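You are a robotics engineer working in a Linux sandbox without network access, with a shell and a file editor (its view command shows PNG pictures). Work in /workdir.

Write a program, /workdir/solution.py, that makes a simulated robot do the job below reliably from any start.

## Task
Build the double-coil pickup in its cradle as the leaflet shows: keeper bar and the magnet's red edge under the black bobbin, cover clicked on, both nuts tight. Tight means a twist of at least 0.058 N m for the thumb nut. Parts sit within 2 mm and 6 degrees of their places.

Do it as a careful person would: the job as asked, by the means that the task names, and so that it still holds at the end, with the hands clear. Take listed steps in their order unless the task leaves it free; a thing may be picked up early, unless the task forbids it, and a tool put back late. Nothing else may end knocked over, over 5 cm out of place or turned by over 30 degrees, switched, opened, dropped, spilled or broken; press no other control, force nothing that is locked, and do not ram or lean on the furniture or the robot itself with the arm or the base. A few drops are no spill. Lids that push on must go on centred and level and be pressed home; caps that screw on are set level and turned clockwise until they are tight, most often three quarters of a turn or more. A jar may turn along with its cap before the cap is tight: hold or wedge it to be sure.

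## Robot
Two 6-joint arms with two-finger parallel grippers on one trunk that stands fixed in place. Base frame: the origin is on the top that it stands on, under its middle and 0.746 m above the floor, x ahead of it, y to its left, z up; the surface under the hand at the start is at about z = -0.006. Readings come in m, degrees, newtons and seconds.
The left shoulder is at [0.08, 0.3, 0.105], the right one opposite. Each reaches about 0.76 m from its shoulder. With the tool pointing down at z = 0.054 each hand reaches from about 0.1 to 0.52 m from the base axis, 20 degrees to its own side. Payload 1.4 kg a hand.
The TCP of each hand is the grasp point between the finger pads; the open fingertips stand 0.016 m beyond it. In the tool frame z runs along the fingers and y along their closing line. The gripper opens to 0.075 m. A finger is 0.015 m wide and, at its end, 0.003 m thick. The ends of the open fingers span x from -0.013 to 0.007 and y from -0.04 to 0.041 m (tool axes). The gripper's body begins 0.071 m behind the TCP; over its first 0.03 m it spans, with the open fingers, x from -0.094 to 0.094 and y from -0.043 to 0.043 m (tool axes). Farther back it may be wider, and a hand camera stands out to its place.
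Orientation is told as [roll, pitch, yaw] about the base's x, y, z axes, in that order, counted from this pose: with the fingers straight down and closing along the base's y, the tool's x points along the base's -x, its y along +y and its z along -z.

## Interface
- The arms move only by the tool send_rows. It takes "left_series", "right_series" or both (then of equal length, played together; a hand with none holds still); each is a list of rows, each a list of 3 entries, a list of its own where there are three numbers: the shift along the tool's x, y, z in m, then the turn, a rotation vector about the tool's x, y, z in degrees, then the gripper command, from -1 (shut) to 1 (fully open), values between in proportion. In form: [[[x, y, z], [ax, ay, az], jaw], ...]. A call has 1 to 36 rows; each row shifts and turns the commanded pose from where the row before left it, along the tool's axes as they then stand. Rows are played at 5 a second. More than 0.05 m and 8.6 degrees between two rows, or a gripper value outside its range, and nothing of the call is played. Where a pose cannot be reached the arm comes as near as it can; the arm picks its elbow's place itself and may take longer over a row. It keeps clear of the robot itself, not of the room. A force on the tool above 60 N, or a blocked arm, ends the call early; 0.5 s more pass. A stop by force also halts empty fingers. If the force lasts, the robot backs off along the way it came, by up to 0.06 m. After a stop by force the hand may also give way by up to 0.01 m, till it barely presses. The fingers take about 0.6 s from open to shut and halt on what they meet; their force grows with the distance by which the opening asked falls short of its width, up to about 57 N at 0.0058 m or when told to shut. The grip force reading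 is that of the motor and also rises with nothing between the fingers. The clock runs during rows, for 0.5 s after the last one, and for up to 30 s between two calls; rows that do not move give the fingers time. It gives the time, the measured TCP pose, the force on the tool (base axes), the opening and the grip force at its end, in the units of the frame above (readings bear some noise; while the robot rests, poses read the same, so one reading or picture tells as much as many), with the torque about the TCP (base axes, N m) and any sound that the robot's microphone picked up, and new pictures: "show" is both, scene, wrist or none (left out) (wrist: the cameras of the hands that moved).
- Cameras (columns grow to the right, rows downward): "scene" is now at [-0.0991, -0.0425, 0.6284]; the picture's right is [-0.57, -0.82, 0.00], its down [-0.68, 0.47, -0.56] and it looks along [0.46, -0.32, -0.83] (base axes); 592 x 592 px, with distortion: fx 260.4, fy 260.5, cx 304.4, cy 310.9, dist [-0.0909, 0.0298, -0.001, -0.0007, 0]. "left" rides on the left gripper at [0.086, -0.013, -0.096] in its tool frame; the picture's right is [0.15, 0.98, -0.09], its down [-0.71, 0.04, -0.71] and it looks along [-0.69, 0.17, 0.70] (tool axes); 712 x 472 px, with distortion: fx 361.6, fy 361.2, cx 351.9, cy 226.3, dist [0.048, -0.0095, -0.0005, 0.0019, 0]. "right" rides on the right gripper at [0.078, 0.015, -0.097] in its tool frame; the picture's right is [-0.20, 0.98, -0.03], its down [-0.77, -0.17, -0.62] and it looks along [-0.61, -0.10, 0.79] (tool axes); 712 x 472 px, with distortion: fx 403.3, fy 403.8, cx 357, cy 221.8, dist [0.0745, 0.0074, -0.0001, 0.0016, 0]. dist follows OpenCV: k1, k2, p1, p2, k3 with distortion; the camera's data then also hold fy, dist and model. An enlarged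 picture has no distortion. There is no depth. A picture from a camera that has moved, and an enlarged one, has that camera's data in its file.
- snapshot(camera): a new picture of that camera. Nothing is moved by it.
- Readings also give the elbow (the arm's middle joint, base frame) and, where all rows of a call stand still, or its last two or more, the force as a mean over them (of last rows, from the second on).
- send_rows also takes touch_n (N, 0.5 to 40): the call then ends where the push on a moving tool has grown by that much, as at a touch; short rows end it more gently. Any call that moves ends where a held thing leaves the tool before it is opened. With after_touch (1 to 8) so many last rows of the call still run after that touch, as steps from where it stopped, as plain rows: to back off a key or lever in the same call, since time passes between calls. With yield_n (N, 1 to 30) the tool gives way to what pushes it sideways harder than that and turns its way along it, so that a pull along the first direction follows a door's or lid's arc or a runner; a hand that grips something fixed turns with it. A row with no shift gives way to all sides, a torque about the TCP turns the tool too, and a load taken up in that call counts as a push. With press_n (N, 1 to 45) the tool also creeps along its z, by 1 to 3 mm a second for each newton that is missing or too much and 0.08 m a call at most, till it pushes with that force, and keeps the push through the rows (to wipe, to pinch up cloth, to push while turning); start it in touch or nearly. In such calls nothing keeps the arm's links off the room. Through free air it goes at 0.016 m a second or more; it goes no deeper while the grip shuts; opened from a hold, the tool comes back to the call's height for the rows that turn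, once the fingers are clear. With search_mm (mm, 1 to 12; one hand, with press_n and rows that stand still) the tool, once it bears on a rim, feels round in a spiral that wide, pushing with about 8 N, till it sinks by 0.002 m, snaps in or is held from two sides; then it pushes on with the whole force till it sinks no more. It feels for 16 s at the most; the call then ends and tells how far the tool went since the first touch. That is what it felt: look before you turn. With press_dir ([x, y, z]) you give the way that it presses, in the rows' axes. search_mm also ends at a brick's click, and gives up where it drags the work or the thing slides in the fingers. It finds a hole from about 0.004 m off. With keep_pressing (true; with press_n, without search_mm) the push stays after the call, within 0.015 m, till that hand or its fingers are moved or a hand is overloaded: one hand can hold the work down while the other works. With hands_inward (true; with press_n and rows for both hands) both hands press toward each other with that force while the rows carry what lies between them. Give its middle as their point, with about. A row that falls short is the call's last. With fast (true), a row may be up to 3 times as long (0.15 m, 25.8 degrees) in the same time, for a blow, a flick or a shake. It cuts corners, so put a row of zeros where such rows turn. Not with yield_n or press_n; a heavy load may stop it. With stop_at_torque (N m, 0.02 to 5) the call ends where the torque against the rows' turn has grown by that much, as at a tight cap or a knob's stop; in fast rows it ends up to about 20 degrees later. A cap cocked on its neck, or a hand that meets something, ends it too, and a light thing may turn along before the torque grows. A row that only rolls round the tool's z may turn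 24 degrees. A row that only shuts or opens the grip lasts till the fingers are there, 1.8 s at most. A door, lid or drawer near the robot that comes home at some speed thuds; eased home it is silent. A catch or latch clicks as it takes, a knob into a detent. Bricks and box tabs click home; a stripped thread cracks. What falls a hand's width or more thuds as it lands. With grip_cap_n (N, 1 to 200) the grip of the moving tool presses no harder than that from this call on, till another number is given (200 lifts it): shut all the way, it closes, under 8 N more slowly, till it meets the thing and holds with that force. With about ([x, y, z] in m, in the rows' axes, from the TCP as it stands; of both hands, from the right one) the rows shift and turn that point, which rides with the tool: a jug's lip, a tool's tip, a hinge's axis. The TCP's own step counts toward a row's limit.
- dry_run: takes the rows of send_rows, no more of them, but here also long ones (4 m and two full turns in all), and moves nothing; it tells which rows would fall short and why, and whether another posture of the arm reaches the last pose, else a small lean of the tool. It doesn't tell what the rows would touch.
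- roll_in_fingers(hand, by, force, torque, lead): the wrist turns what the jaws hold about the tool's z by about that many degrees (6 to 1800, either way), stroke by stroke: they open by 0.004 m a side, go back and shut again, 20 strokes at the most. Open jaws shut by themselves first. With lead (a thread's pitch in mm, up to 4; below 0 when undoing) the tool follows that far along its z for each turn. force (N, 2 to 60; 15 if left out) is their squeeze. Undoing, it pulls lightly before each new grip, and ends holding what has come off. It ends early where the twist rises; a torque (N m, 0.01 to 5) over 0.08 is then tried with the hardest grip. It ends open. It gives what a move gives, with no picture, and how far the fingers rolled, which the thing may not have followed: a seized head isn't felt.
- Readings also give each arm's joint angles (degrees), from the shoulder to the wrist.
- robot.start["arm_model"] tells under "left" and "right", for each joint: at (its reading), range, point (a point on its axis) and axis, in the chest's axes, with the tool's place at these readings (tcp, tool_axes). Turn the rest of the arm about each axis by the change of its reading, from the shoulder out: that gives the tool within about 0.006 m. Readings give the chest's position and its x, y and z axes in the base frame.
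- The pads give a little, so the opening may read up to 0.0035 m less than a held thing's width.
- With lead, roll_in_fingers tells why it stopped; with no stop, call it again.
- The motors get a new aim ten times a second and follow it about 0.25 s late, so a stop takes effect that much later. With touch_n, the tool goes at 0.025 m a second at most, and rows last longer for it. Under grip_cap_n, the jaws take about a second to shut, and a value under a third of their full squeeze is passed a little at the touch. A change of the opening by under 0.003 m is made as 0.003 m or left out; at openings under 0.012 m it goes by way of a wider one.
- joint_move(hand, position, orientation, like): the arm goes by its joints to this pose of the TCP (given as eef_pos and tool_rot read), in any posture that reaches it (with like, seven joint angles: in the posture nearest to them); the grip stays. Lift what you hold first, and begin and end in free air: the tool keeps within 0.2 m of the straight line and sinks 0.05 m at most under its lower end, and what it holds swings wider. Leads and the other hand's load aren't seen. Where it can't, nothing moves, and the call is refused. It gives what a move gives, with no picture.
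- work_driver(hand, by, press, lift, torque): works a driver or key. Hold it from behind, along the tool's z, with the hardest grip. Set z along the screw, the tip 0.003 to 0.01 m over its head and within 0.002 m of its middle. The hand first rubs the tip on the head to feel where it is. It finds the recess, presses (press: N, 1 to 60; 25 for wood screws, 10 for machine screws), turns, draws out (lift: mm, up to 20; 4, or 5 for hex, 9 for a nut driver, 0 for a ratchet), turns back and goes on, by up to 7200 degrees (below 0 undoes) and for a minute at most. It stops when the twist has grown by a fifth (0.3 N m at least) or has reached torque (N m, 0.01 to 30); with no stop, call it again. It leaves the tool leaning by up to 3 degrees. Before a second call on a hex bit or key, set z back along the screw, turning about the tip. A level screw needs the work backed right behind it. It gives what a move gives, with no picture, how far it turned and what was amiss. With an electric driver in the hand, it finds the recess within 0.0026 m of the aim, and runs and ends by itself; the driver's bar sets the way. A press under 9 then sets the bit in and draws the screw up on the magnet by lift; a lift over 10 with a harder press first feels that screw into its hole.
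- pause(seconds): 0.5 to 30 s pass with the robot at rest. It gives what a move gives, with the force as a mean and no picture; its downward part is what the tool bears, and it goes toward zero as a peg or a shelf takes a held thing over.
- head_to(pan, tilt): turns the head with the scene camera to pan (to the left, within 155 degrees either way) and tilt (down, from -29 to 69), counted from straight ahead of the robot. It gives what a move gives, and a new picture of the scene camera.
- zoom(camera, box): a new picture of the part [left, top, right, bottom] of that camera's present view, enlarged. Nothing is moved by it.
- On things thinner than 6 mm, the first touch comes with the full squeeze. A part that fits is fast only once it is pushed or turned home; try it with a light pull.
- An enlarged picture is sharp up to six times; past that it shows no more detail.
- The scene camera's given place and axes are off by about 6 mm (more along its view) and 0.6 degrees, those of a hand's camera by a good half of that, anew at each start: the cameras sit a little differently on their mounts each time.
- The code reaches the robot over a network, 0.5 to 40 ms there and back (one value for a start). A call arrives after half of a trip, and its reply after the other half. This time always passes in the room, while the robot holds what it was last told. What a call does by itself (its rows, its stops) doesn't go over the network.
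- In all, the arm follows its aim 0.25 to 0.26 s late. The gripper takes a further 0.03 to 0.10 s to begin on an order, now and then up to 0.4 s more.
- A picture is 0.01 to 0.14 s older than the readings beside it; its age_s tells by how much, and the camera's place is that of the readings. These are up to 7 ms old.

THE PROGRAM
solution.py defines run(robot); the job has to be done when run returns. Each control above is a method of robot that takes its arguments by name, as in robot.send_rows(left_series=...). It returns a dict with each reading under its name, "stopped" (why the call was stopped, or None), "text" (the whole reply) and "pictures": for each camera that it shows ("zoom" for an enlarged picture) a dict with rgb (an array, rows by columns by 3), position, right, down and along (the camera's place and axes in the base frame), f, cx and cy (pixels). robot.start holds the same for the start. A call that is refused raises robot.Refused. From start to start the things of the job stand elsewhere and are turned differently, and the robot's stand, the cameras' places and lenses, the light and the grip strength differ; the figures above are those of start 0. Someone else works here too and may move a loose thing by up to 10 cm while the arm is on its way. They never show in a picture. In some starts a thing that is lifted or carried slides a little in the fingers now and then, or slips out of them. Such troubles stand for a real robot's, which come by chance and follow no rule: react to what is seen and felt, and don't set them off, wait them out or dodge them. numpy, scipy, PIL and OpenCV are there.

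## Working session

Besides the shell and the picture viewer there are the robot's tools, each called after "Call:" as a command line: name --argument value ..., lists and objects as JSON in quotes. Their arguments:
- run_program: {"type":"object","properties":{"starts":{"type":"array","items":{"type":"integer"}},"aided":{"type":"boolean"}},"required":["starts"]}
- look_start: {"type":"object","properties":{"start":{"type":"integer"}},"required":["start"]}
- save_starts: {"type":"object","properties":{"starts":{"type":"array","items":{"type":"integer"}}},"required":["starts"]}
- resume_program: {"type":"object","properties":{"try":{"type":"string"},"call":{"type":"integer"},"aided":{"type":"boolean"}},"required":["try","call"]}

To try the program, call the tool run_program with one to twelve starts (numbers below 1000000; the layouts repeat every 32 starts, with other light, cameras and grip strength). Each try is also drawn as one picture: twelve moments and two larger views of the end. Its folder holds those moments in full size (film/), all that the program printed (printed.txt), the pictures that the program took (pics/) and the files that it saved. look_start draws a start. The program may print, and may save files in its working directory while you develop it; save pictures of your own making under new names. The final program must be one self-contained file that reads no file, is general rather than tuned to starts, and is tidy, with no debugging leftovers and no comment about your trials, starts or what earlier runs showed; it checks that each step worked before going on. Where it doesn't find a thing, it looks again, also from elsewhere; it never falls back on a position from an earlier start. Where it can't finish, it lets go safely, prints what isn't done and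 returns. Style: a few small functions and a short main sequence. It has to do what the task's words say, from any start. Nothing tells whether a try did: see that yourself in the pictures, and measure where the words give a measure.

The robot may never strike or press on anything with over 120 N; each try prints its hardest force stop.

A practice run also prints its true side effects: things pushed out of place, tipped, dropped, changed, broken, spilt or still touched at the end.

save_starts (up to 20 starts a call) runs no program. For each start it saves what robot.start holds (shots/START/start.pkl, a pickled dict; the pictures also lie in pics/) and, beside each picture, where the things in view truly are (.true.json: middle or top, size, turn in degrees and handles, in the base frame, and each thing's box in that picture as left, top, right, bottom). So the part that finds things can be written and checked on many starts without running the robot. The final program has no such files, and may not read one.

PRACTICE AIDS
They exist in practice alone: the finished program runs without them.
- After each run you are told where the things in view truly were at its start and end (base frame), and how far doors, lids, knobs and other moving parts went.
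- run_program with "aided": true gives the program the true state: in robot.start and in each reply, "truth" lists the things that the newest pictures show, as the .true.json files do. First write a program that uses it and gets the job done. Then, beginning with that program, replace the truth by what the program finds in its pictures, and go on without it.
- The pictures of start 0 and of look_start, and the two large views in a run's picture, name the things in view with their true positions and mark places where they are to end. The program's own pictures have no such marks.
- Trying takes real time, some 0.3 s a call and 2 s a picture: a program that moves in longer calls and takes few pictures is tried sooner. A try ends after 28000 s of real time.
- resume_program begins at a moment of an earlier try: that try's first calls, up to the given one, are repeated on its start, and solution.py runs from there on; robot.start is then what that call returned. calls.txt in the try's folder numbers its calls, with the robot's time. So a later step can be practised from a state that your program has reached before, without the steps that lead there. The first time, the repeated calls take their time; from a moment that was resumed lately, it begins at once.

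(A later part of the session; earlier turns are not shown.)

```bash
cd /workdir && wc -l src/* && cat src/a_geometry.py src/b_shapes.py
```

```text
   86 src/a_geometry.py
  162 src/b_shapes.py
   95 src/b_things.py
  182 src/c_vision.py
  207 src/d_arm.py
   86 src/e_search.py
  191 src/f_bench.py
 1009 total
"""Builds the double-coil pickup in its cradle. Lengths are in mm, angles in degrees.

Every thing is known by a model of its edges. Fitting the models to the pictures tells where the
parts lie, how they sit in the fingers and where the hand truly is over the cradle.
"""
import copy
from collections import Counter
from dataclasses import dataclass, replace
from typing import Callable

import cv2
import numpy as np
from scipy.optimize import least_squares
from scipy.spatial import ConvexHull
from scipy.spatial.transform import Rotation

RANDOM = np.random.default_rng(0)


class Trouble(Exception):
    """A step did not work."""


# ---------------------------------------------------------------- poses

def pose(place=(0, 0, 0), axes=np.eye(3)):
    T = np.eye(4)
    T[:3, :3], T[:3, 3] = axes, place
    return T


def shift(x=0.0, y=0.0, z=0.0):
    return pose((x, y, z))


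def turn(x=0.0, y=0.0, z=0.0):
    return pose(axes=cv2.Rodrigues(np.radians([x, y, z]))[0])


def offset(six):
    """The pose made of a shift and a rotation vector."""
    return shift(*six[:3]) @ turn(*six[3:])


def six_of(T):
    return np.r_[T[:3, 3], Rotation.from_matrix(T[:3, :3]).as_rotvec(degrees=True)]


def inv(T):
    return pose(-T[:3, :3].T @ T[:3, 3], T[:3, :3].T)


def carry(T, points):
    return np.asarray(points) @ T[:3, :3].T + T[:3, 3]


def gap(A, B):
    """Shift and turn that lead from pose A to pose B, in the axes that both are given in."""
    return np.r_[B[:3, 3] - A[:3, 3], six_of(B @ inv(A))[3:]]


def moved(T, six):
    """Pose T shifted, and turned about its own origin, in the axes that it is given in."""
    return pose(T[:3, 3] + six[:3], turn(*six[3:])[:3, :3] @ T[:3, :3])


def norm(v):
    return np.linalg.norm(v, axis=-1)


def wrap(angle, period=360):
    return (angle + period / 2) % period - period / 2


def yaw_of(T):
    return np.degrees(np.arctan2(T[1, 0], T[0, 0]))


def tilt_of(T):
    return np.degrees(np.arccos(np.clip(T[2, 2], -1, 1)))


def box(T, length, width, low=0.0, high=0.0):
    return carry(T, [(a * length / 2, b * width / 2, z) for a in (-1, 1) for b in (-1, 1) for z in (low, high)])


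# ---------------------------------------------------------------- edge models

class Prism:
    """An upright prism over a rectangle with round corners; without height, a mark on a face."""

    def __init__(self, length, width, radius, low, high, x=0.0, y=0.0, rims=(0, 1), bevel=0.0):
        self.low, self.high, self.rims, self.bevel = low, high, rims, bevel
        self.middle, self.radius = np.array([x, y]), radius
        self.core = np.array([length / 2 - radius, width / 2 - radius])
        angles = np.radians(np.add.outer([0, 90, 180, 270], np.linspace(0.01, 89.99, 9))).ravel()
        self.outward = np.c_[np.cos(angles), np.sin(angles)]
        self.outline = self.middle + np.sign(self.outward) * self.core + radius * self.outward

    def rim(self, top, spacing):
        """Rows of point, direction, the two adjoining faces' normals and the bevel along one rim."""
        loop = np.vstack([self.outline, self.outline[:1]])
        normals = np.vstack([self.outward, self.outward[:1]])
        run = np.r_[0, np.cumsum(norm(np.diff(loop, axis=0)))]
        count = max(10, int(run[-1] / spacing))
        at = (np.arange(count) + 0.5) * run[-1] / count
        x, y, nx, ny = (np.interp(at, run, column) for column in np.c_[loop, normals].T)
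        zero, z, up = 0 * x, self.high if top else self.low, 1 if top else -1
        side = float(self.high > self.low)
        return np.c_[x, y, zero + z, -ny, nx, zero, zero, zero, zero + up, nx * side, ny * side, zero,
                     zero + self.bevel]

    def flanks(self, eye, spacing):
        """Rows of point and direction along the two upright lines that bound it for an eye."""
        toward, rays = self.middle - eye[:2], self.outline - eye[:2]
        bearing = np.arctan2(rays @ [-toward[1], toward[0]], rays @ toward)
        count = int((self.high - self.low) / spacing) if np.ptp(bearing) < 3 else 0
        heights = self.low + (np.arange(count) + 0.5) * (self.high - self.low) / max(count, 1)
        ends = self.outline[[bearing.argmin(), bearing.argmax()]]
        return np.array([[*xy, z, 0, 0, 1] for xy in ends for z in heights]).reshape(-1, 6)

    def planes(self):
        angles = np.radians(np.arange(0, 360, 22.5 if self.radius > 1 else 90))
        n = np.c_[np.cos(angles), np.sin(angles)]
        sides = np.c_[n, 0 * angles, n @ self.middle + np.abs(n) @ self.core + self.radius]
        return np.vstack([sides, [0, 0, 1, self.high], [0, 0, -1, -self.low]])


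def rod(diameter, low, high, x=0.0, y=0.0, **details):
    return Prism(diameter, diameter, diameter / 2, low, high, x, y, **details)


def spot(diameter, z, x=0.0, y=0.0, top=1):
    return rod(diameter, z, z, x, y, rims=(top,))


def hull(points):
    return np.unique(ConvexHull(points).equations.round(6), axis=0) * [1, 1, 1, -1]


def hidden_by(planes, points, eye, margin):
    """Which points a convex body, grown by a margin, hides from an eye."""
    outside = points @ planes[:, :3].T - planes[:, 3] - margin
    rate = (eye - points) @ planes[:, :3].T + 1e-12
    cross = -outside / rate
    enter = np.where(rate < 0, cross, 0).max(axis=1)
    leave = np.where(rate > 0, cross, 1).min(axis=1)
    return np.maximum(enter, 0) < np.minimum(leave, 1)


class Solid:
    """Convex bodies, each given by its planes."""

    scale = 1.0

    def __init__(self, bodies):
        self.bodies = bodies

    def hides(self, points, eye, margin):
        return np.any([hidden_by(body, points / self.scale, eye / self.scale, margin) for body in self.bodies], axis=0)

    def clearance(self, points):
        """About how far each point is outside; below zero, how far inside."""
        return np.min([np.max(points @ b[:, :3].T - b[:, 3] * self.scale, axis=-1) for b in self.bodies], axis=0)


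class Shape(Solid):
    """Prisms and marks that make up one thing. All things of the job share one measured scale."""

    def __init__(self, prisms, spacing=1.5):
        self.spacing = spacing
        self.solids = [p for p in prisms if p.high > p.low]
        self.rims = np.vstack([p.rim(top, spacing) for p in prisms for top in p.rims])
        super().__init__([p.planes() for p in self.solids])

    def resized(self, scale):
        other = copy.copy(self)
        other.scale = scale
        return other

    def points(self, T):
        return carry(T, self.rims[:, :3] * self.scale)

    def edges(self, eye):
        """Points and directions of the edges that an eye sees, all in the thing's own frame."""
        rays = eye / self.scale - self.rims[:, :3]
        face, side, bevel = self.rims[:, 6:9], self.rims[:, 9:12], self.rims[:, 12:]
        on_face, on_side = (np.sum(rays * n, 1, keepdims=True) for n in (face, side))
        crest = np.where((on_face > 0) & (on_side > 0), face + side, np.abs(on_side) * face + np.abs(on_face) * side)
        inset = bevel * (crest / (norm(crest)[:, None] + 1e-9) - face - side)
        rims = np.c_[self.rims[:, :6], inset][np.maximum(on_face, on_side)[:, 0] > 0]
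        flanks = np.vstack([p.flanks(eye / self.scale, self.spacing * 0.6) for p in self.solids])
        rows = np.vstack([rims, np.c_[flanks, 0 * flanks[:, :3]]])
        rows = rows[~self.hides(rows[:, :3] * self.scale, eye, -0.25)]
        return (rows[:, :3] + rows[:, 6:]) * self.scale, rows[:, 3:6]


class Group:
    """Several things, each with its pose, seen as one."""

    def __init__(self, members):
        self.members = members

    def hides(self, points, eye, margin):
        return np.any([shape.hides(carry(inv(T), points), carry(inv(T), eye), margin) for shape, T in self.members], 0)

    def clearance(self, points):
        return np.min([shape.clearance(carry(inv(T), points)) for shape, T in self.members], axis=0)

    def edges(self, eye):
        rows = []
        for shape, T in self.members:
            points, directions = shape.edges(carry(inv(T), eye))
            rows.append(np.c_[carry(T, points), directions @ T[:3, :3].T])
        rows = np.vstack(rows)
        return np.hsplit(rows[~self.hides(rows[:, :3], eye, -0.25)], 2)


class Fingers(Solid):
    """The gripper in the hand's frame: origin between the fingertips, z up, x away from the camera."""

    SECTIONS = ((0, -6, 6, 2.8), (25, -6, 25, 7.2), (48, -6, 44, 16.5), (75, -8, 85, 28))
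    UNSEEN_TIP = 1.45
    BULK = np.array([(x, part * y, z) for part in np.linspace(-1, 1, 9) for x, y, z in (
        (95, 45, 87), (42, 45, 87), (-10, 45, 87), (-95, 25, 90), (-105, 25, 130), (115, 35, 180), (90, 35, 260))])

    def __init__(self, opening):
        self.half = opening / 2
        rings = np.array([[(x, self.half + y, z + self.UNSEEN_TIP) for x in (front, back) for y in (0, thickness)]
                          for z, front, back, thickness in self.SECTIONS])
        chunks = [rings[i:i + 2].reshape(-1, 3) * [1, side, 1] for side in (-1, 1) for i in range(3)]
        chunks.append(np.array([(x, y, z) for x in (-12, 95) for y in (-50, 50) for z in (87, 130)]))
        super().__init__([hull(chunk) for chunk in chunks])
        ridges = np.vstack([np.linspace(a, b, 6).reshape(-1, 3) for a, b in zip(rings, rings[1:])])
        self.skin = np.vstack([ridges * [1, side, 1] for side in (-1, 1)]) - [0, 0, self.UNSEEN_TIP]

    def edges(self, eye):
        outer = [((-6, 3.18, 2), (-6, 6.76, 22), 20), ((-6, 7.35, 26), (-6, 12.24, 38), 10),
                 ((-6, 0.6, 0), (-6, 2.2, 0), 5)]
        inner = [((-4, 0, 0), (3, 0, 0), 8), ((7.33, 0, 2), (22.8, 0, 22), 20)]
        rows = []
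        for side in (-1, 1):
            for a, b, count in outer + (inner if side * eye[1] < self.half - 2 else []):
                a, b = (np.array([a, b]) + [0, self.half - 0.06, self.UNSEEN_TIP]) * [1, side, 1]
                rows.append(np.c_[np.linspace(a, b, count), np.tile((b - a) / norm(b - a), (count, 1))])
        return np.hsplit(np.vstack(rows), 2)
```

```bash
cd /workdir && cat src/b_things.py src/c_vision.py
```

```text
# ---------------------------------------------------------------- the things, at their nominal size

# The cradle's frame: origin on its top, x along it to the robot's right, y away from the robot.
TABLE, BOARD, RESTS, FOOT, PLATE, PIN_TOP, SCREW_TOP = -24.0, -10.0, -3.0, 1.8, 8.8, 18.0, 29.2
PIN_X, PIN_Y, SCREW_X = 22.05, 9.33, 42.62
WOOD = np.array([190, 158, 115])
BOTH = (-1, 1)

BASE_PRISMS = ([Prism(70.65, 39.98, 0.3, 7.3, PLATE, rims=(1,)), Prism(95, 12.7, 0.3, 0, FOOT, rims=(1,))]
               + [rod(3, FOOT, SCREW_TOP, a * SCREW_X, rims=(1,), bevel=0.6) for a in BOTH]
               + [rod(2.3, PLATE, PIN_TOP, a * PIN_X, b * PIN_Y, rims=(1,), bevel=0.6) for a in BOTH for b in BOTH]
               + [Prism(12.7, 6.8, 0.2, 0, 4.2, a * 43.7, b * 10.5, rims=()) for a in BOTH for b in BOTH])
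CRADLE_PRISMS = BASE_PRISMS + [Prism(124.5, 64.4, 2, -9, 0, bevel=1.15)]
BASE, CRADLE = Shape(BASE_PRISMS, 1), Shape(CRADLE_PRISMS)
WORK_BOARD = Shape([Prism(560, 200, 8, TABLE, BOARD, bevel=1.5)] + CRADLE_PRISMS
                   + [Prism(6, length, 0.3, BOARD, RESTS, x, y, rims=()) for x in (-148, -112)
                      for y, length in ((52, 30), (-5, 24), (-60, 24))]
                   + [Prism(6.5, 56, 0.3, BOARD, RESTS, x, -42, rims=()) for x in (101, 183)]
                   + [rod(10, BOARD, RESTS, 240, y, rims=()) for y in (-66, -22, 22, 66)], 4)
NEXT_BOARD = Shape([Prism(560, 200, 8, 0, 14, bevel=1.5)] + [rod(20, 14, 39, x, 40, rims=()) for x in (171, 226)]
                   + [rod(18, 14, 28, x, -46, rims=()) for x in (140, 192, 245)], 4)
LEAFLET_CORNER = Group([(Shape([Prism(330, 200, 0.1, -1, 0, 165, 100, rims=(1,))], 3), turn(x=70))])
LEAFLET = Solid([hull([(x, y, z) for x in (-4, 455) for y, z in ((-4, 0), (100, 290), (210, 0))])])
BIN = Solid([hull(box(shift(480, 260), 400, 280, 0, 130))])
TABLE_TOP = Solid([np.array([[0.0, 0, 1, 0]])])
ROBOT_FEET = Solid([hull(box(shift(60, y), 95, 225, -30, 18)) for y in (-300, 300)]
                   + [hull(box(shift(60, y), 90, 90, 0, 140)) for y in (-300, 300)]
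                   + [hull(box(shift(), 105, 105, -30, 40)), hull(box(shift(), 60, 60, 0, 110))])

BAR = Shape([Prism(62, 5.5, 0.6, 0, 3.2, bevel=0.3)] + [spot(3.35, 3.2, a * PIN_X) for a in BOTH], 0.8)
MAGNET = Shape([Prism(60, 12.05, 0.2, 0, 3.2), Prism(60, 3.1, 0.01, 3.2, 3.2, y=4.48, rims=(1,))], 1)
BOBBIN = Shape(
    [Prism(67.4, 17.8, 8.89, 0, 1.3), Prism(67.4, 17.8, 8.89, 9.7, 11), Prism(65.5, 16, 7.9, 1, 10, rims=())]
    + [spot(3.25, 11 * top, a * PIN_X, top=top) for a in BOTH for top in (0, 1)]
    + [spot(4.65, 11.45, 11 * k - 27.5) for k in range(6)], 1.2)
COVER = Shape([Prism(70.7, 40.05, 2.5, 0, 16.1, bevel=0.15)]
              + [Prism(62.05, 11.95, 5.96, 16.1, 16.1, y=a * 9.3, rims=(1,)) for a in BOTH])
RING = Shape([Prism(100, 50, 3.7, 0, 5, bevel=0.6), Prism(72.6, 42, 2.2, 5, 5, rims=(1,))]
             + [spot(4.25, 5, a * SCREW_X) for a in BOTH])
SLEEVE = Shape([rod(8, 0.4, 14.5), spot(7, 15), spot(3.85, 15), spot(7, 0, top=0), spot(3.85, 0, top=0)], 0.7)
NUT = Shape([rod(12.3, 4, 9.5, rims=(0,)), spot(11.8, 10), spot(3.7, 10), rod(8.5, 0, 4, rims=(0,)),
             spot(3.7, 0, top=0)], 0.7)


@dataclass(eq=False)
class Part:
    name: str
    shape: Shape
    size: tuple
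    tint: Callable              # tells its colour, given in Lab, from that of like things
    at: tuple                   # its place on the cradle
    hold: float                 # the height on it for the fingertips
    entry: float                # the height over the cradle at which it first meets its guides,
    seat: float                 # at which it ends,
    floor: float                # and down to which the fingertips can follow it
    faces: tuple = (0,)         # the turns about its x axis at which it can lie
    twin: tuple = None          # a half turn that leaves its outline the same, but not the part
    pushers: float = None       # the opening at which the fingertips can press on it

    @property
    def round(self):
        return self.size[0] == self.size[1]

    @property
    def middle(self):
        return shift(z=self.size[2] / 2 * Shape.scale)

    def corners(self, T, margin=0.0):
        length, width, height = np.array(self.size) * Shape.scale
        return box(T, length + 2 * margin, width + 2 * margin, -margin / 2, height + margin / 2)


KEEPER = Part("keeper bar", BAR, (62, 5.5, 3.2), lambda L, a, b: L > 35 and b < 16, (0, PIN_Y),
              hold=-1.2, entry=PIN_TOP, seat=PLATE, floor=PLATE + 0.6, faces=(0, 90), pushers=0)
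SPACER = replace(KEEPER, name="maple spacer", tint=lambda L, a, b: L > 55 and b > 16, at=(0, -PIN_Y))
BAR_MAGNET = Part("magnet", MAGNET, (60, 12, 3.2), lambda L, a, b: a > 20, (0, 0),
                  hold=-0.3, entry=12, seat=PLATE, floor=11.8, twin=(0, 0, 180), pushers=0)
BLACK_BOBBIN = Part("black bobbin", BOBBIN, (67.4, 17.8, 11), lambda L, a, b: L < 52, (0, PIN_Y),
                    hold=3, entry=PIN_TOP, seat=12, floor=12.5, faces=(0, 90, 180), twin=(0, 180, 0), pushers=0)
CREAM_BOBBIN = replace(BLACK_BOBBIN, name="cream bobbin", tint=lambda L, a, b: L > 52, at=(0, -PIN_Y),
                       hold=7.2, floor=23.4)
PICKUP_COVER = Part("cover", COVER, (70.7, 40, 16.1), lambda L, a, b: a < 15, (0, 0),
                    hold=6, entry=23.4, seat=PLATE, floor=PLATE, pushers=32)
LEFT_SLEEVE = Part("left sleeve", SLEEVE, (8, 8, 15), lambda L, a, b: a > 20, (-SCREW_X, 0),
                   hold=7, entry=SCREW_TOP, seat=FOOT, floor=27, faces=(0, 90))
RIGHT_SLEEVE = replace(LEFT_SLEEVE, name="right sleeve", at=(SCREW_X, 0))
MOUNTING_RING = Part("mounting ring", RING, (100, 50, 5), lambda L, a, b: L < 52, (0, 0),
                     hold=-1.5, entry=SCREW_TOP, seat=16.8, floor=PLATE, pushers=44)
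LEFT_NUT = Part("left nut", NUT, (12, 12, 10), lambda L, a, b: b > 22 and a < 18, (-SCREW_X, 0),
                hold=4.5, entry=SCREW_TOP, seat=21.8, floor=26, faces=(0, 90, 180), twin=(0, 180, 0))
RIGHT_NUT = replace(LEFT_NUT, name="right nut", at=(SCREW_X, 0))
PARTS = [KEEPER, SPACER, BAR_MAGNET, BLACK_BOBBIN, CREAM_BOBBIN, PICKUP_COVER, LEFT_SLEEVE, RIGHT_SLEEVE,
         MOUNTING_RING, LEFT_NUT, RIGHT_NUT]


# ---------------------------------------------------------------- pictures

def sample(image, pixels):
    flat = np.asarray(pixels, np.float32).reshape(-1, 2)
    padded = np.zeros((-(-len(flat) // 1024) * 1024, 2), np.float32)
    padded[:len(flat)] = flat
    values = cv2.remap(image, padded.reshape(-1, 1024, 2), None, cv2.INTER_LINEAR)
    return values.reshape(len(padded), -1)[:len(flat)].reshape(*np.shape(pixels)[:-1], -1)


def doubled(normals):
    """Unit vectors at twice the angle, which are the same for opposite normals."""
    x, y = normals[..., 0], normals[..., 1]
    return np.stack([x * x - y * y, 2 * x * y], axis=-1)


def telling(directions):
    """Weights of a thing's edge points: ends, corners and holes tell more than its long edges."""
    weights = np.where(np.abs(directions[:, 0]) > 0.99, 1.0, 4.0)
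    return weights / weights.sum()


class View:
    """A picture without distortion, its camera's pose, and what is known to stand in its way."""

    def __init__(self, picture):
        self.focal = np.array([picture["f"], picture.get("fy", picture["f"])])
        self.centre = np.array([picture["cx"], picture["cy"]])
        self.rgb = np.ascontiguousarray(picture["rgb"])
        self.size = np.array(self.rgb.shape[1::-1])
        if picture.get("dist") is not None:
            K = np.array([[self.focal[0], 0, self.centre[0]], [0, self.focal[1], self.centre[1]], [0, 0, 1]])
            maps = cv2.initUndistortRectifyMap(K, np.array(picture["dist"]), None, K, self.size, cv2.CV_32FC1)
            self.rgb = cv2.remap(self.rgb, *maps, cv2.INTER_CUBIC, borderMode=cv2.BORDER_REPLICATE)
        axes = Rotation.from_matrix(np.c_[picture["right"], picture["down"], picture["along"]]).as_matrix()
        self.camera = pose(np.array(picture["position"]) * 1000, axes)
        self.blockers, self.leads = [], {}
        self.lab = cv2.cvtColor(cv2.GaussianBlur(self.rgb.astype(np.float32) / 255, (0, 0), 0.7), cv2.COLOR_RGB2Lab)
        gx, gy = (cv2.Scharr(self.lab, -1, dx, 1 - dx) / 32 for dx in (1, 0))
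        xx, xy, yy = (np.sum(a * b, axis=2) for a, b in ((gx, gx), (gx, gy), (gy, gy)))
        floor = 1.2 ** 2 + 0.5 * cv2.GaussianBlur(xx + yy, (0, 0), 2)
        self.fields = {0: np.dstack([xx - yy, 2 * xy]) / (xx + yy + floor)[..., None]}

    def move(self, correction):
        self.camera = correction @ self.camera
        self.blockers = [(shape, correction @ T, margin) for shape, T, margin in self.blockers]

    def field(self, blur):
        """Edge strength as a vector at twice the angle of the edge's normal, spread by a blur."""
        if blur not in self.fields:
            self.fields[blur] = cv2.GaussianBlur(self.fields[0], (0, 0), blur) * np.float32(np.hypot(1, 0.7 * blur))
        return self.fields[blur]

    def project(self, points):
        seen = carry(inv(self.camera), points)
        return seen[..., :2] / np.maximum(seen[..., 2:], 1) * self.focal + self.centre

    def ground(self, pixel, height):
        ray = self.camera[:3, :3] @ np.r_[(pixel - self.centre) / self.focal, 1]
        return self.camera[:3, 3] + ray * (height - self.camera[2, 3]) / ray[2]

    def sees(self, points):
        pixels = self.project(points)
        free = np.all((pixels > 4) & (pixels < self.size - 5), axis=-1)
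        for shape, T, margin in self.blockers:
            back = inv(T)
            free &= ~shape.hides(carry(back, points), carry(back, self.camera[:3, 3]), margin)
        return free

    def edges(self, shape, T):
        points, directions = shape.edges(carry(inv(T), self.camera[:3, 3]))
        free = self.sees(carry(T, points))
        return points[free], directions[free]

    def trace(self, points, directions):
        """Pixels and unit normals of edges given in the camera's reference frame."""
        pixels = self.project(points)
        along = self.project(points + 0.1 * directions) - pixels
        return pixels, along[..., ::-1] * [-1, 1] / (norm(along)[..., None] + 1e-9)

    def match(self, points, directions, blur):
        """How well each edge point lies on a like edge of the picture, from -1 to 1."""
        pixels, normals = self.trace(points, directions)
        return np.einsum("...k,...k", sample(self.field(blur), pixels), doubled(normals))

    def crossings(self, pixels, normals, reach):
        """Where the picture's edges cross each normal: distances and strengths."""
        steps = np.arange(-reach - 1, reach + 1.01, 0.5)
        line = pixels[:, None] + steps[:, None] * normals[:, None]
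        beside = normals[:, None, ::-1] * [-1, 1]
        colours = np.mean([sample(self.lab, line + k * beside) for k in (-1.2, 0, 1.2)], axis=0)
        slope = norm(colours[:, 2:] - colours[:, :-2])
        before, here, after = slope[:, :-2], slope[:, 1:-1], slope[:, 2:]
        peak = (here > before) & (here >= after) & (here > 0.9)
        where = steps[2:-2] + 0.25 * (after - before) / np.maximum(2 * here - before - after, 1e-6)
        return np.where(peak, where, 99), np.where(peak, here, 0)


def explore(view, shape, T, spread, rounds=(6, 4, 3, 2, 1.5, 1), tries=400):
    """The best pose near T, found by drawing poses from a cloud that shrinks onto the best ones."""
    mean, cover = np.zeros(6), np.diag(np.square(spread, dtype=float))
    for blur in rounds:
        points, directions = view.edges(shape, T @ offset(mean))
        if len(points) < 8:
            break
        few = RANDOM.permutation(len(points))[:160]
        draws = np.vstack([mean, RANDOM.multivariate_normal(mean, cover, tries)])
        axes = T[:3, :3] @ Rotation.from_rotvec(draws[:, 3:], degrees=True).as_matrix()
        axes = axes.transpose(0, 2, 1)
        matches = view.match(points[few] @ axes + carry(T, draws[:, None, :3]), directions[few] @ axes, blur)
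        score = (matches.mean(1) + matches @ telling(directions[few])) / 2
        best = draws[np.argsort(0.002 * np.sum((draws / spread) ** 2, 1) - score)[:tries // 20]]
        mean = best[:3].mean(0)
        cover = 0.1 * cover + (best - mean).T @ (best - mean) / len(best)
    return T @ offset(mean)


@dataclass
class Fit:
    """A pose, the share of the model's visible edge points that the picture bears out, and their number."""

    T: np.ndarray
    share: float = 0.0
    count: int = 0


def best(fits):
    return max(fits, key=lambda fit: fit.share)


def refine(view, shape, T, spread, expected=None, reaches=(4, 3, 2, 2)):
    """Least squares on the distances to the picture's edges, held to the expected pose by a spread."""
    expected = T if expected is None else expected
    stiffness = np.diag(1 / np.square(spread, dtype=float))
    for reach in reaches:
        points, directions = view.edges(shape, T)
        if len(points) < 8:
            return Fit(T)
        pixels, normals = view.trace(carry(T, points), directions @ T[:3, :3].T)
        where, strength = view.crossings(pixels, normals, reach)
        J = np.stack([np.sum((view.project(carry(T @ offset(step), points)) - pixels) * normals, 1) / 0.01
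                      for step in np.eye(6) * 0.01], axis=1)
        away, step, rows = six_of(inv(expected) @ T), np.zeros(6), np.arange(len(points))
        for width in np.array([0.8, 0.5, 0.35, 0.3]) * reach:
            miss = where - (J @ step)[:, None]
            trust = strength / (strength + 3) / (1 + (miss / width) ** 2) ** 2
            pick = trust.argmax(1)
            weighted = J.T * trust[rows, pick]
            step = np.linalg.solve(weighted @ J + stiffness, weighted @ where[rows, pick] - stiffness @ away)
        T = T @ offset(step)
    near = np.abs(miss[rows, pick]) < 0.9
    alike = view.match(carry(T, points), directions @ T[:3, :3].T, 0) > 0.15
    return Fit(T, telling(directions) @ (near & alike), len(points))


def locate(view, shape, guess, spread, tries=400):
    """Fit a model that is expected at a pose, give or take a spread of shifts and turns."""
    spread = np.array(spread, float)
    pixels = spread[:3].max() * view.focal[0] / norm(guess[:3, 3] - view.camera[:3, 3])
    rounds = [blur for blur in (16, 12, 8, 6, 4, 3, 2, 1.5, 1) if blur <= max(3, 0.5 * pixels)]
    return refine(view, shape, explore(view, shape, guess, spread, rounds, tries), spread / 2, guess)


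def along_sight(T, camera, height):
    """Pose T, slid along a camera's line of sight to a given height."""
    ray = T[:3, 3] - camera[:3, 3]
    return shift(*ray * (height - T[2, 3]) / ray[2]) @ T


def frame(plain, camera, points, most):
    """The box of a camera's plain picture that holds the given points, enlarged `most` times at most."""
    size = np.array(plain["rgb"].shape[1::-1])
    seen = carry(inv(camera), points)
    rays = np.clip(seen[:, :2] / np.maximum(seen[:, 2:], 1), -1.3, 1.3)
    r2 = np.sum(rays ** 2, axis=1, keepdims=True)
    rays *= 1 + plain["dist"][0] * r2 + plain["dist"][1] * r2 ** 2
    pixels = np.clip(rays * plain["f"] + [plain["cx"], plain["cy"]], 0, size)
    half = size * np.clip(np.max(np.ptp(pixels, axis=0) / size), 1 / most, 1) / 2
    middle = np.clip((pixels.min(0) + pixels.max(0)) / 2, half, size - half)
    return [int(round(v)) for v in np.r_[middle - half, middle + half]]
```

```bash
cd /workdir && cat src/d_arm.py src/e_search.py
```

```text
# ---------------------------------------------------------------- the arms

JOINTS = [0, 1, 3, 4, 5, 6]
TOOL_DOWN = np.diag([-1.0, 1.0, -1.0])
HAND_IN_TOOL = pose((1, 0, 16), TOOL_DOWN)
WIDE_OPEN = 75.0
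TOUCH = 2.8


class Arm:
    """One arm. `read` is the hand's pose by the motors, `aim` the commanded one, `hand` the true one."""

    def __init__(self, robot, side):
        self.robot, self.side = robot, side
        model, chest = robot.start["arm_model"][side], np.array(robot.start["chest position"])
        self.rest, self.limits, self.axes = (np.array(model[key])[JOINTS] for key in ("at", "range", "axis"))
        self.axes /= norm(self.axes)[:, None]
        self.pivots = (np.array(model["point"])[JOINTS] + chest) * 1000
        axes = Rotation.from_matrix(np.transpose(model["tool_axes"])).as_matrix()
        self.home = pose((model["tcp"] + chest) * 1000, axes) @ HAND_IN_TOOL
        self.errors, self.trim, self.droop = np.zeros(18), np.zeros(6), np.zeros(6)
        self.jaw, self.drag, self.snaps = WIDE_OPEN, 1.2, 0
        self.note(robot.start)
        self.aim = self.read
        self.plain = robot.start["pictures"][side]
        self.camera = inv(self.read) @ View(self.plain).camera

    def note(self, reply):
        self.reply = reply
        axes = Rotation.from_euler("xyz", reply[self.side + "_tool_rot"], degrees=True).as_matrix() @ TOOL_DOWN
        self.read = pose(np.array(reply[self.side + "_eef_pos"]) * 1000, axes) @ HAND_IN_TOOL
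        self.angles = np.array(reply[self.side + "_joint angles"])[JOINTS]
        self.opening = reply[self.side + "_gripper_width"] * 1000
        self.push = reply[self.side + "_contact_force"][2] - self.drag
        self.snaps += any(sound in reply["text"] for sound in ("snap", "click"))

    def chain(self, angles):
        """The hand's pose, and a point and the direction of each joint's axis."""
        T, pivots, axes = np.eye(4), [], []
        for pivot, axis, angle in zip(self.pivots, self.axes, angles - self.rest):
            pivots.append(carry(T, pivot))
            axes.append(T[:3, :3] @ axis)
            R = cv2.Rodrigues(axis * np.radians(angle))[0]
            T = T @ pose(pivot - R @ pivot, R)
        return T @ self.home, np.array(pivots), np.array(axes)

    def truly(self, read, angles, errors):
        """Where the hand is, given the joints' offsets and sag, the hand's seat and the stand's tilt."""
        T, pivots, axes = self.chain(angles)
        weight = np.sum(np.cross((3 * pivots[5] + T[:3, 3]) / 4 - pivots, [0, 0, -1]) * axes, axis=1) / 300
        bent = self.chain(angles + errors[:6] + np.r_[0, errors[6:10], 0] * weight)[0]
        stand = shift(*self.pivots[0]) @ turn(*errors[16:]) @ shift(*-self.pivots[0])
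        return stand @ bent @ inv(T) @ read @ offset(errors[10:16])

    @property
    def hand(self):
        return moved(self.truly(self.read, self.angles, self.errors), self.trim)

    def bulk(self):
        hand, pivots, _ = self.chain(self.angles)
        knots = [box(shift(*point), 80, 80, -40, 40) for point in (*pivots[1:], carry(hand, (-70, 0, 90)))]
        return Solid([hull(np.vstack(pair)) for pair in zip(knots, knots[1:])])

    def bearing(self, T):
        return np.degrees(np.arctan2(*(T[:2, 3] - self.pivots[0, :2])[::-1]))

    def distance(self, T):
        return norm(T[:2, 3] - self.pivots[0, :2])

    def around(self, bearing, distance, height):
        return shift(*self.pivots[0, :2]) @ turn(z=bearing) @ shift(distance, 0, height)

    def drawn_in(self, T, distance):
        """Pose T, no farther than a distance from the arm's upright axis."""
        return shift(*carry(turn(z=self.bearing(T)), [min(0, distance - self.distance(T)), 0, 0])) @ T

    def posture(self, T, margin=2.0):
        """Joint readings at which the hand is truly at T, or None if that is out of reach."""
        swing = self.bearing(T) - self.bearing(self.home)
        roll = wrap(yaw_of(T) - yaw_of(self.home) - swing)
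        angles = np.array([self.rest[0] + swing * self.axes[0, 2], 10, 105, 65, 90,
                           self.rest[5] + roll * np.sign(self.axes[5, 2])])
        goal = T
        for step in range(14):
            at, pivots, axes = self.chain(angles)
            if step in (4, 6):
                goal = T @ inv(moved(self.truly(at, angles, self.errors), self.trim)) @ at
            miss = gap(at, goal)
            if step > 6 and norm(miss) < 0.05:
                angles[5] = wrap(angles[5])
                inside = np.all((angles > self.limits[:, 0] + margin) & (angles < self.limits[:, 1] - margin))
                return angles if inside and angles[2] > 22 else None
            J = np.r_[np.radians(np.cross(axes, at[:3, 3] - pivots)).T, axes.T]
            change = np.linalg.solve(J.T @ J + 1e-4 * np.eye(6), J.T @ miss)
            angles = angles + change * min(1, 25 / np.abs(change).max(initial=1e-9))
        return None

    def within_reach(self, T):
        """Pose T, with the fingers leaning outward as far as the arm needs."""
        a = np.radians(self.bearing(T))
        for lean in range(0, 61, 4):
            leaning = moved(T, np.array([0, 0, 0, np.sin(a), -np.cos(a), 0]) * lean)
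            if self.posture(leaning) is not None:
                return leaning
        raise Trouble("a place is out of reach")

    def rows_to(self, aims, stride, swing):
        rows, at = [], self.aim @ inv(HAND_IN_TOOL)
        for aim in aims:
            start, way = at, gap(at, aim @ inv(HAND_IN_TOOL))
            count = int(max(norm(way[:3]) / stride, norm(way[3:]) / swing)) + 1
            for k in range(1, count + 1):
                step = six_of(inv(at) @ moved(start, way * k / count))
                rows.append([(step[:3] / 1000).tolist(), step[3:].tolist(), 2 * self.jaw / WIDE_OPEN - 1])
                at = at @ offset(step)
        return rows

    def play(self, aims, stride=25.0, **options):
        rows = self.rows_to(aims, stride, 25.0 if options.get("fast") else 8.4)
        for first in range(0, len(rows), 36):
            self.note(self.robot.send_rows(**{self.side + "_series": rows[first:first + 36]}, **options))
            DBG.move(self, aims[-1])  #D
            if self.reply["stopped"]:
                self.aim = self.read
                raise Trouble(self.reply["stopped"])
        lag = gap(self.read, aims[-1])
        self.aim = self.read if "short" in self.reply["text"] or norm(lag[3:]) > 12 else aims[-1]

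    def way_to(self, targets, pace=8.0):
        """Postures and commanded poses through the targets: by the joints, but level between their heights."""
        way, angles, height = [], self.angles + self.droop, self.aim[2, 3]
        for target in targets:
            goal = self.posture(target, margin=0.5)
            if goal is None:
                raise Trouble("a place is out of reach")
            goal = np.clip(goal + self.droop, *(self.limits + [0.5, -0.5]).T)
            end, count = self.chain(goal)[0], int(np.abs(goal - angles).max() / pace) + 1
            for part in np.arange(1, count + 1) / count:
                between = angles + part * (goal - angles)
                aim = self.chain(between)[0]
                aim[2, 3] = height + part * (end[2, 3] - height)
                way.append((between, aim))
            angles, height = goal, end[2, 3]
        return way

    def follow(self, targets, stride=40.0, **options):
        way = self.way_to(targets, 24.0 if options.get("fast") else 8.0)
        self.play([aim for _, aim in way + way[-1:]], stride, **options)
        return way[-1][0]

    def go(self, *targets, **options):
        """Move through free air, and learn from it how far the joints hang behind their commands."""
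        self.droop += 0.5 * (np.clip(self.follow(targets, **options) - self.angles, -2.5, 2.5) - self.droop)

    def nudge(self, six):
        self.play([moved(self.aim, np.array(six, float))] * 3, 4.0)

    def steer(self, target, rise):
        """One small step up or down, correcting the hand's place and turn toward the target."""
        miss = gap(self.hand, target)
        self.nudge(np.r_[0.7 * miss[:2], rise, 0.5 * miss[3:]])

    def settle(self, target, within=0.6, height=0.5):
        """Creep on against the joints' friction until the hand is at the target or stands on something."""
        for k in range(14):
            miss = gap(self.hand, target)
            rise = 0.0 if self.push > TOUCH and miss[2] < 0 else miss[2]
            if norm(miss[:2]) < within and abs(rise) < height and norm(miss[3:]) < within:
                break
            self.steer(target, 0.8 * rise)
        DBG.log('settle', k, miss[:3])  #D

    def sink(self, target, push=TOUCH, step=1.2):
        """Go down to the target in small steps. False if something holds the hand up before."""
        for _ in range(60):
            left = self.hand[2, 3] - target[2, 3]
            if left < 0.3 or self.push > push:
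                break
            self.steer(target, -min(step, left + 0.2))
        return left < 0.3

    def open_to(self, width):
        self.jaw = min(width, WIDE_OPEN)
        self.play([self.aim] * 2)

    def grip(self, force):
        self.jaw = 0.0
        self.play([self.aim] * 3, grip_cap_n=force)

    def look(self, points, most=3.5):
        """A picture by the hand's camera, enlarged onto the given points."""
        camera = self.hand @ self.camera
        view = View(self.robot.zoom(camera=self.side, box=frame(self.plain, camera, points, most))["pictures"]["zoom"])
        view.camera = camera
        view.blockers = [(Fingers(self.opening), self.hand, 0.8)]
        return view

    def learn_fingers(self):
        """Find the camera's place on the hand from how it sees the open fingers."""
        view = self.look(box(self.hand, 24, 105, -3, 25))
        view.blockers, fingers = [], Fingers(self.opening)
        fit = best(locate(view, fingers, self.hand, [5, 5, 5, 0.1, 0.1, 0.1], 800) for _ in range(4))
        DBG.log('fingers', fit.share, six_of(inv(self.hand) @ fit.T)); DBG.pic('fingers', view, [(fingers, fit.T)])  #D
        if fit.share > 0.4:
            self.camera = inv(fit.T) @ view.camera


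# ---------------------------------------------------------------- searching

def overhead(views, low, high, density=1.6):
    """Views from one viewpoint, joined into one that looks straight down on a stretch of the table."""
    eye = views[0].camera[:3, 3]
    axes = np.array([[0.0, -1, 0], [-1, 0, 0], [0, 0, -1]])
    f, (cy, cx) = density * eye[2], density * (np.array(high) - eye[:2])
    size = tuple(int(v) for v in density * (np.array(high) - low)[::-1])
    joined = None
    for view in views:
        K = np.array([[view.focal[0], 0, view.centre[0]], [0, view.focal[1], view.centre[1]], [0, 0, 1]])
        H = K @ view.camera[:3, :3].T @ axes @ np.linalg.inv([[f, 0, cx], [0, f, cy], [0, 0, 1]])
        layers = np.dstack([view.rgb, np.ones(view.rgb.shape[:2])]).astype(np.float32)
        warped = cv2.warpPerspective(layers, H, size, flags=cv2.INTER_LINEAR | cv2.WARP_INVERSE_MAP)
        rgb, inside = warped[..., :3], warped[..., 3] > 0.999
        if joined is None:
            joined = rgb
        elif inside.any():
            joined[inside] = rgb[inside] * joined[inside].mean(0) / rgb[inside].mean(0)
    return View(dict(rgb=np.clip(joined, 0, 255).astype(np.uint8), f=f, cx=cx, cy=cy, position=eye / 1000,
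                     right=axes[0], down=axes[1], along=axes[2]))


def scan(view, shape, attitudes, height):
    """Likely poses of a thing anywhere in an overhead view, best first, by correlating its edges."""
    cell, eye = 3, view.camera[:3, 3]
    field = (view.field(2) - 0.9 * cv2.GaussianBlur(view.field(2), (0, 0), 5))[::cell, ::cell]
    side, reach = int(view.focal[0] / cell / 3.2), int(0.7 * norm(shape.rims[:, :3]).max() + 8)
    field = np.pad(field, [(reach, reach + side)] * 2 + [(0, 0)])
    peaks = []
    for block in np.ndindex(*-(-view.size // (cell * side))):
        column, row = np.array(block) * side
        patch = field[row:row + side + 2 * reach, column:column + side + 2 * reach]
        middle = (np.array([column, row]) + side / 2) * cell
        scores = []
        for attitude in attitudes:
            T = shift(*view.ground(middle, height)) @ attitude
            points, directions = shape.edges(carry(inv(T), eye))
            pixels, normals = view.trace(carry(T, points), directions @ T[:3, :3].T)
            u, v = np.clip(np.rint((pixels - middle) / cell).astype(int) + reach, 0, 2 * reach).T
            template = np.zeros((2 * reach + 1, 2 * reach + 1, 2), np.float32)
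            np.add.at(template, (v, u), doubled(normals) * telling(directions)[:, None])
            scores.append(cv2.matchTemplate(patch, template, cv2.TM_CCORR))
        top, which = np.max(scores, axis=0), np.argmax(scores, axis=0)
        for v, u in np.argwhere((top == cv2.dilate(top, np.ones((5, 5)))) & (top > 0.04)):
            place = view.ground(np.array([column + u, row + v]) * cell, height)
            peaks.append((top[v, u], shift(*place) @ attitudes[which[v, u]]))
    poses = np.array([T for _, T in sorted(peaks, key=lambda peak: -peak[0])]).reshape(-1, 4, 4)
    return poses[view.sees(poses[:, :3, 3])]


def best_size(view, shape, guess, spread):
    """The fit of a thing whose size is known only to some percent, and its scale."""
    fits = [(locate(view, shape.resized(scale), guess, spread), scale) for scale in np.arange(0.9, 1.11, 0.015)]
    return max(fits, key=lambda pair: pair[0].share)


def find_cradle(view):
    """The cradle's pose and the things' scale, supposing the table to be at its usual height."""
    attitudes = [turn(z=yaw) for yaw in range(-135, -44, 5)]
    guesses = [T for scale in (0.95, 1, 1.05) for T in scan(view, CRADLE.resized(scale), attitudes, 18)[:1]]
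    fits = [best_size(view, WORK_BOARD, T, [2, 2, 2, 0.4, 0.4, 2]) for T in guesses]
    return max(fits, key=lambda pair: pair[0].share)


def lying(part, T):
    """A level frame at the part's middle with x along it, and the face on which it about lies."""
    roll = np.degrees(np.arctan2(T[2, 1], T[2, 2]))
    face = min(part.faces, key=lambda angle: abs(wrap(roll - angle)))
    return shift(*(T @ part.middle)[:3, 3]) @ turn(z=yaw_of(T)), face


def outline(view, part, guess, reach, slant=0.5):
    """Fit a part within a reach of a guess: level give or take a slant, or else tipped on an edge."""
    level, face = lying(part, guess)
    within = turn(x=face) @ inv(part.middle)
    model = Group([(part.shape, within)])
    fit = best(locate(view, model, level, [reach, reach, 0.7 * reach, slant, slant, 5]) for _ in range(3))
    if fit.share < 0.9:
        tips = [level @ turn(*carry(turn(z=way), (20, 0, 0))) for way in range(0, 360, 45)]
        tipped = best(locate(view, model, T, [reach, reach, 0.7 * reach, 7, 7, 4])
                      for T in [guess @ inv(within), fit.T] + tips)
        fit = tipped if tipped.share > fit.share + (0.2 if part.round else 0.06) else fit
    return replace(fit, T=fit.T @ within)
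```

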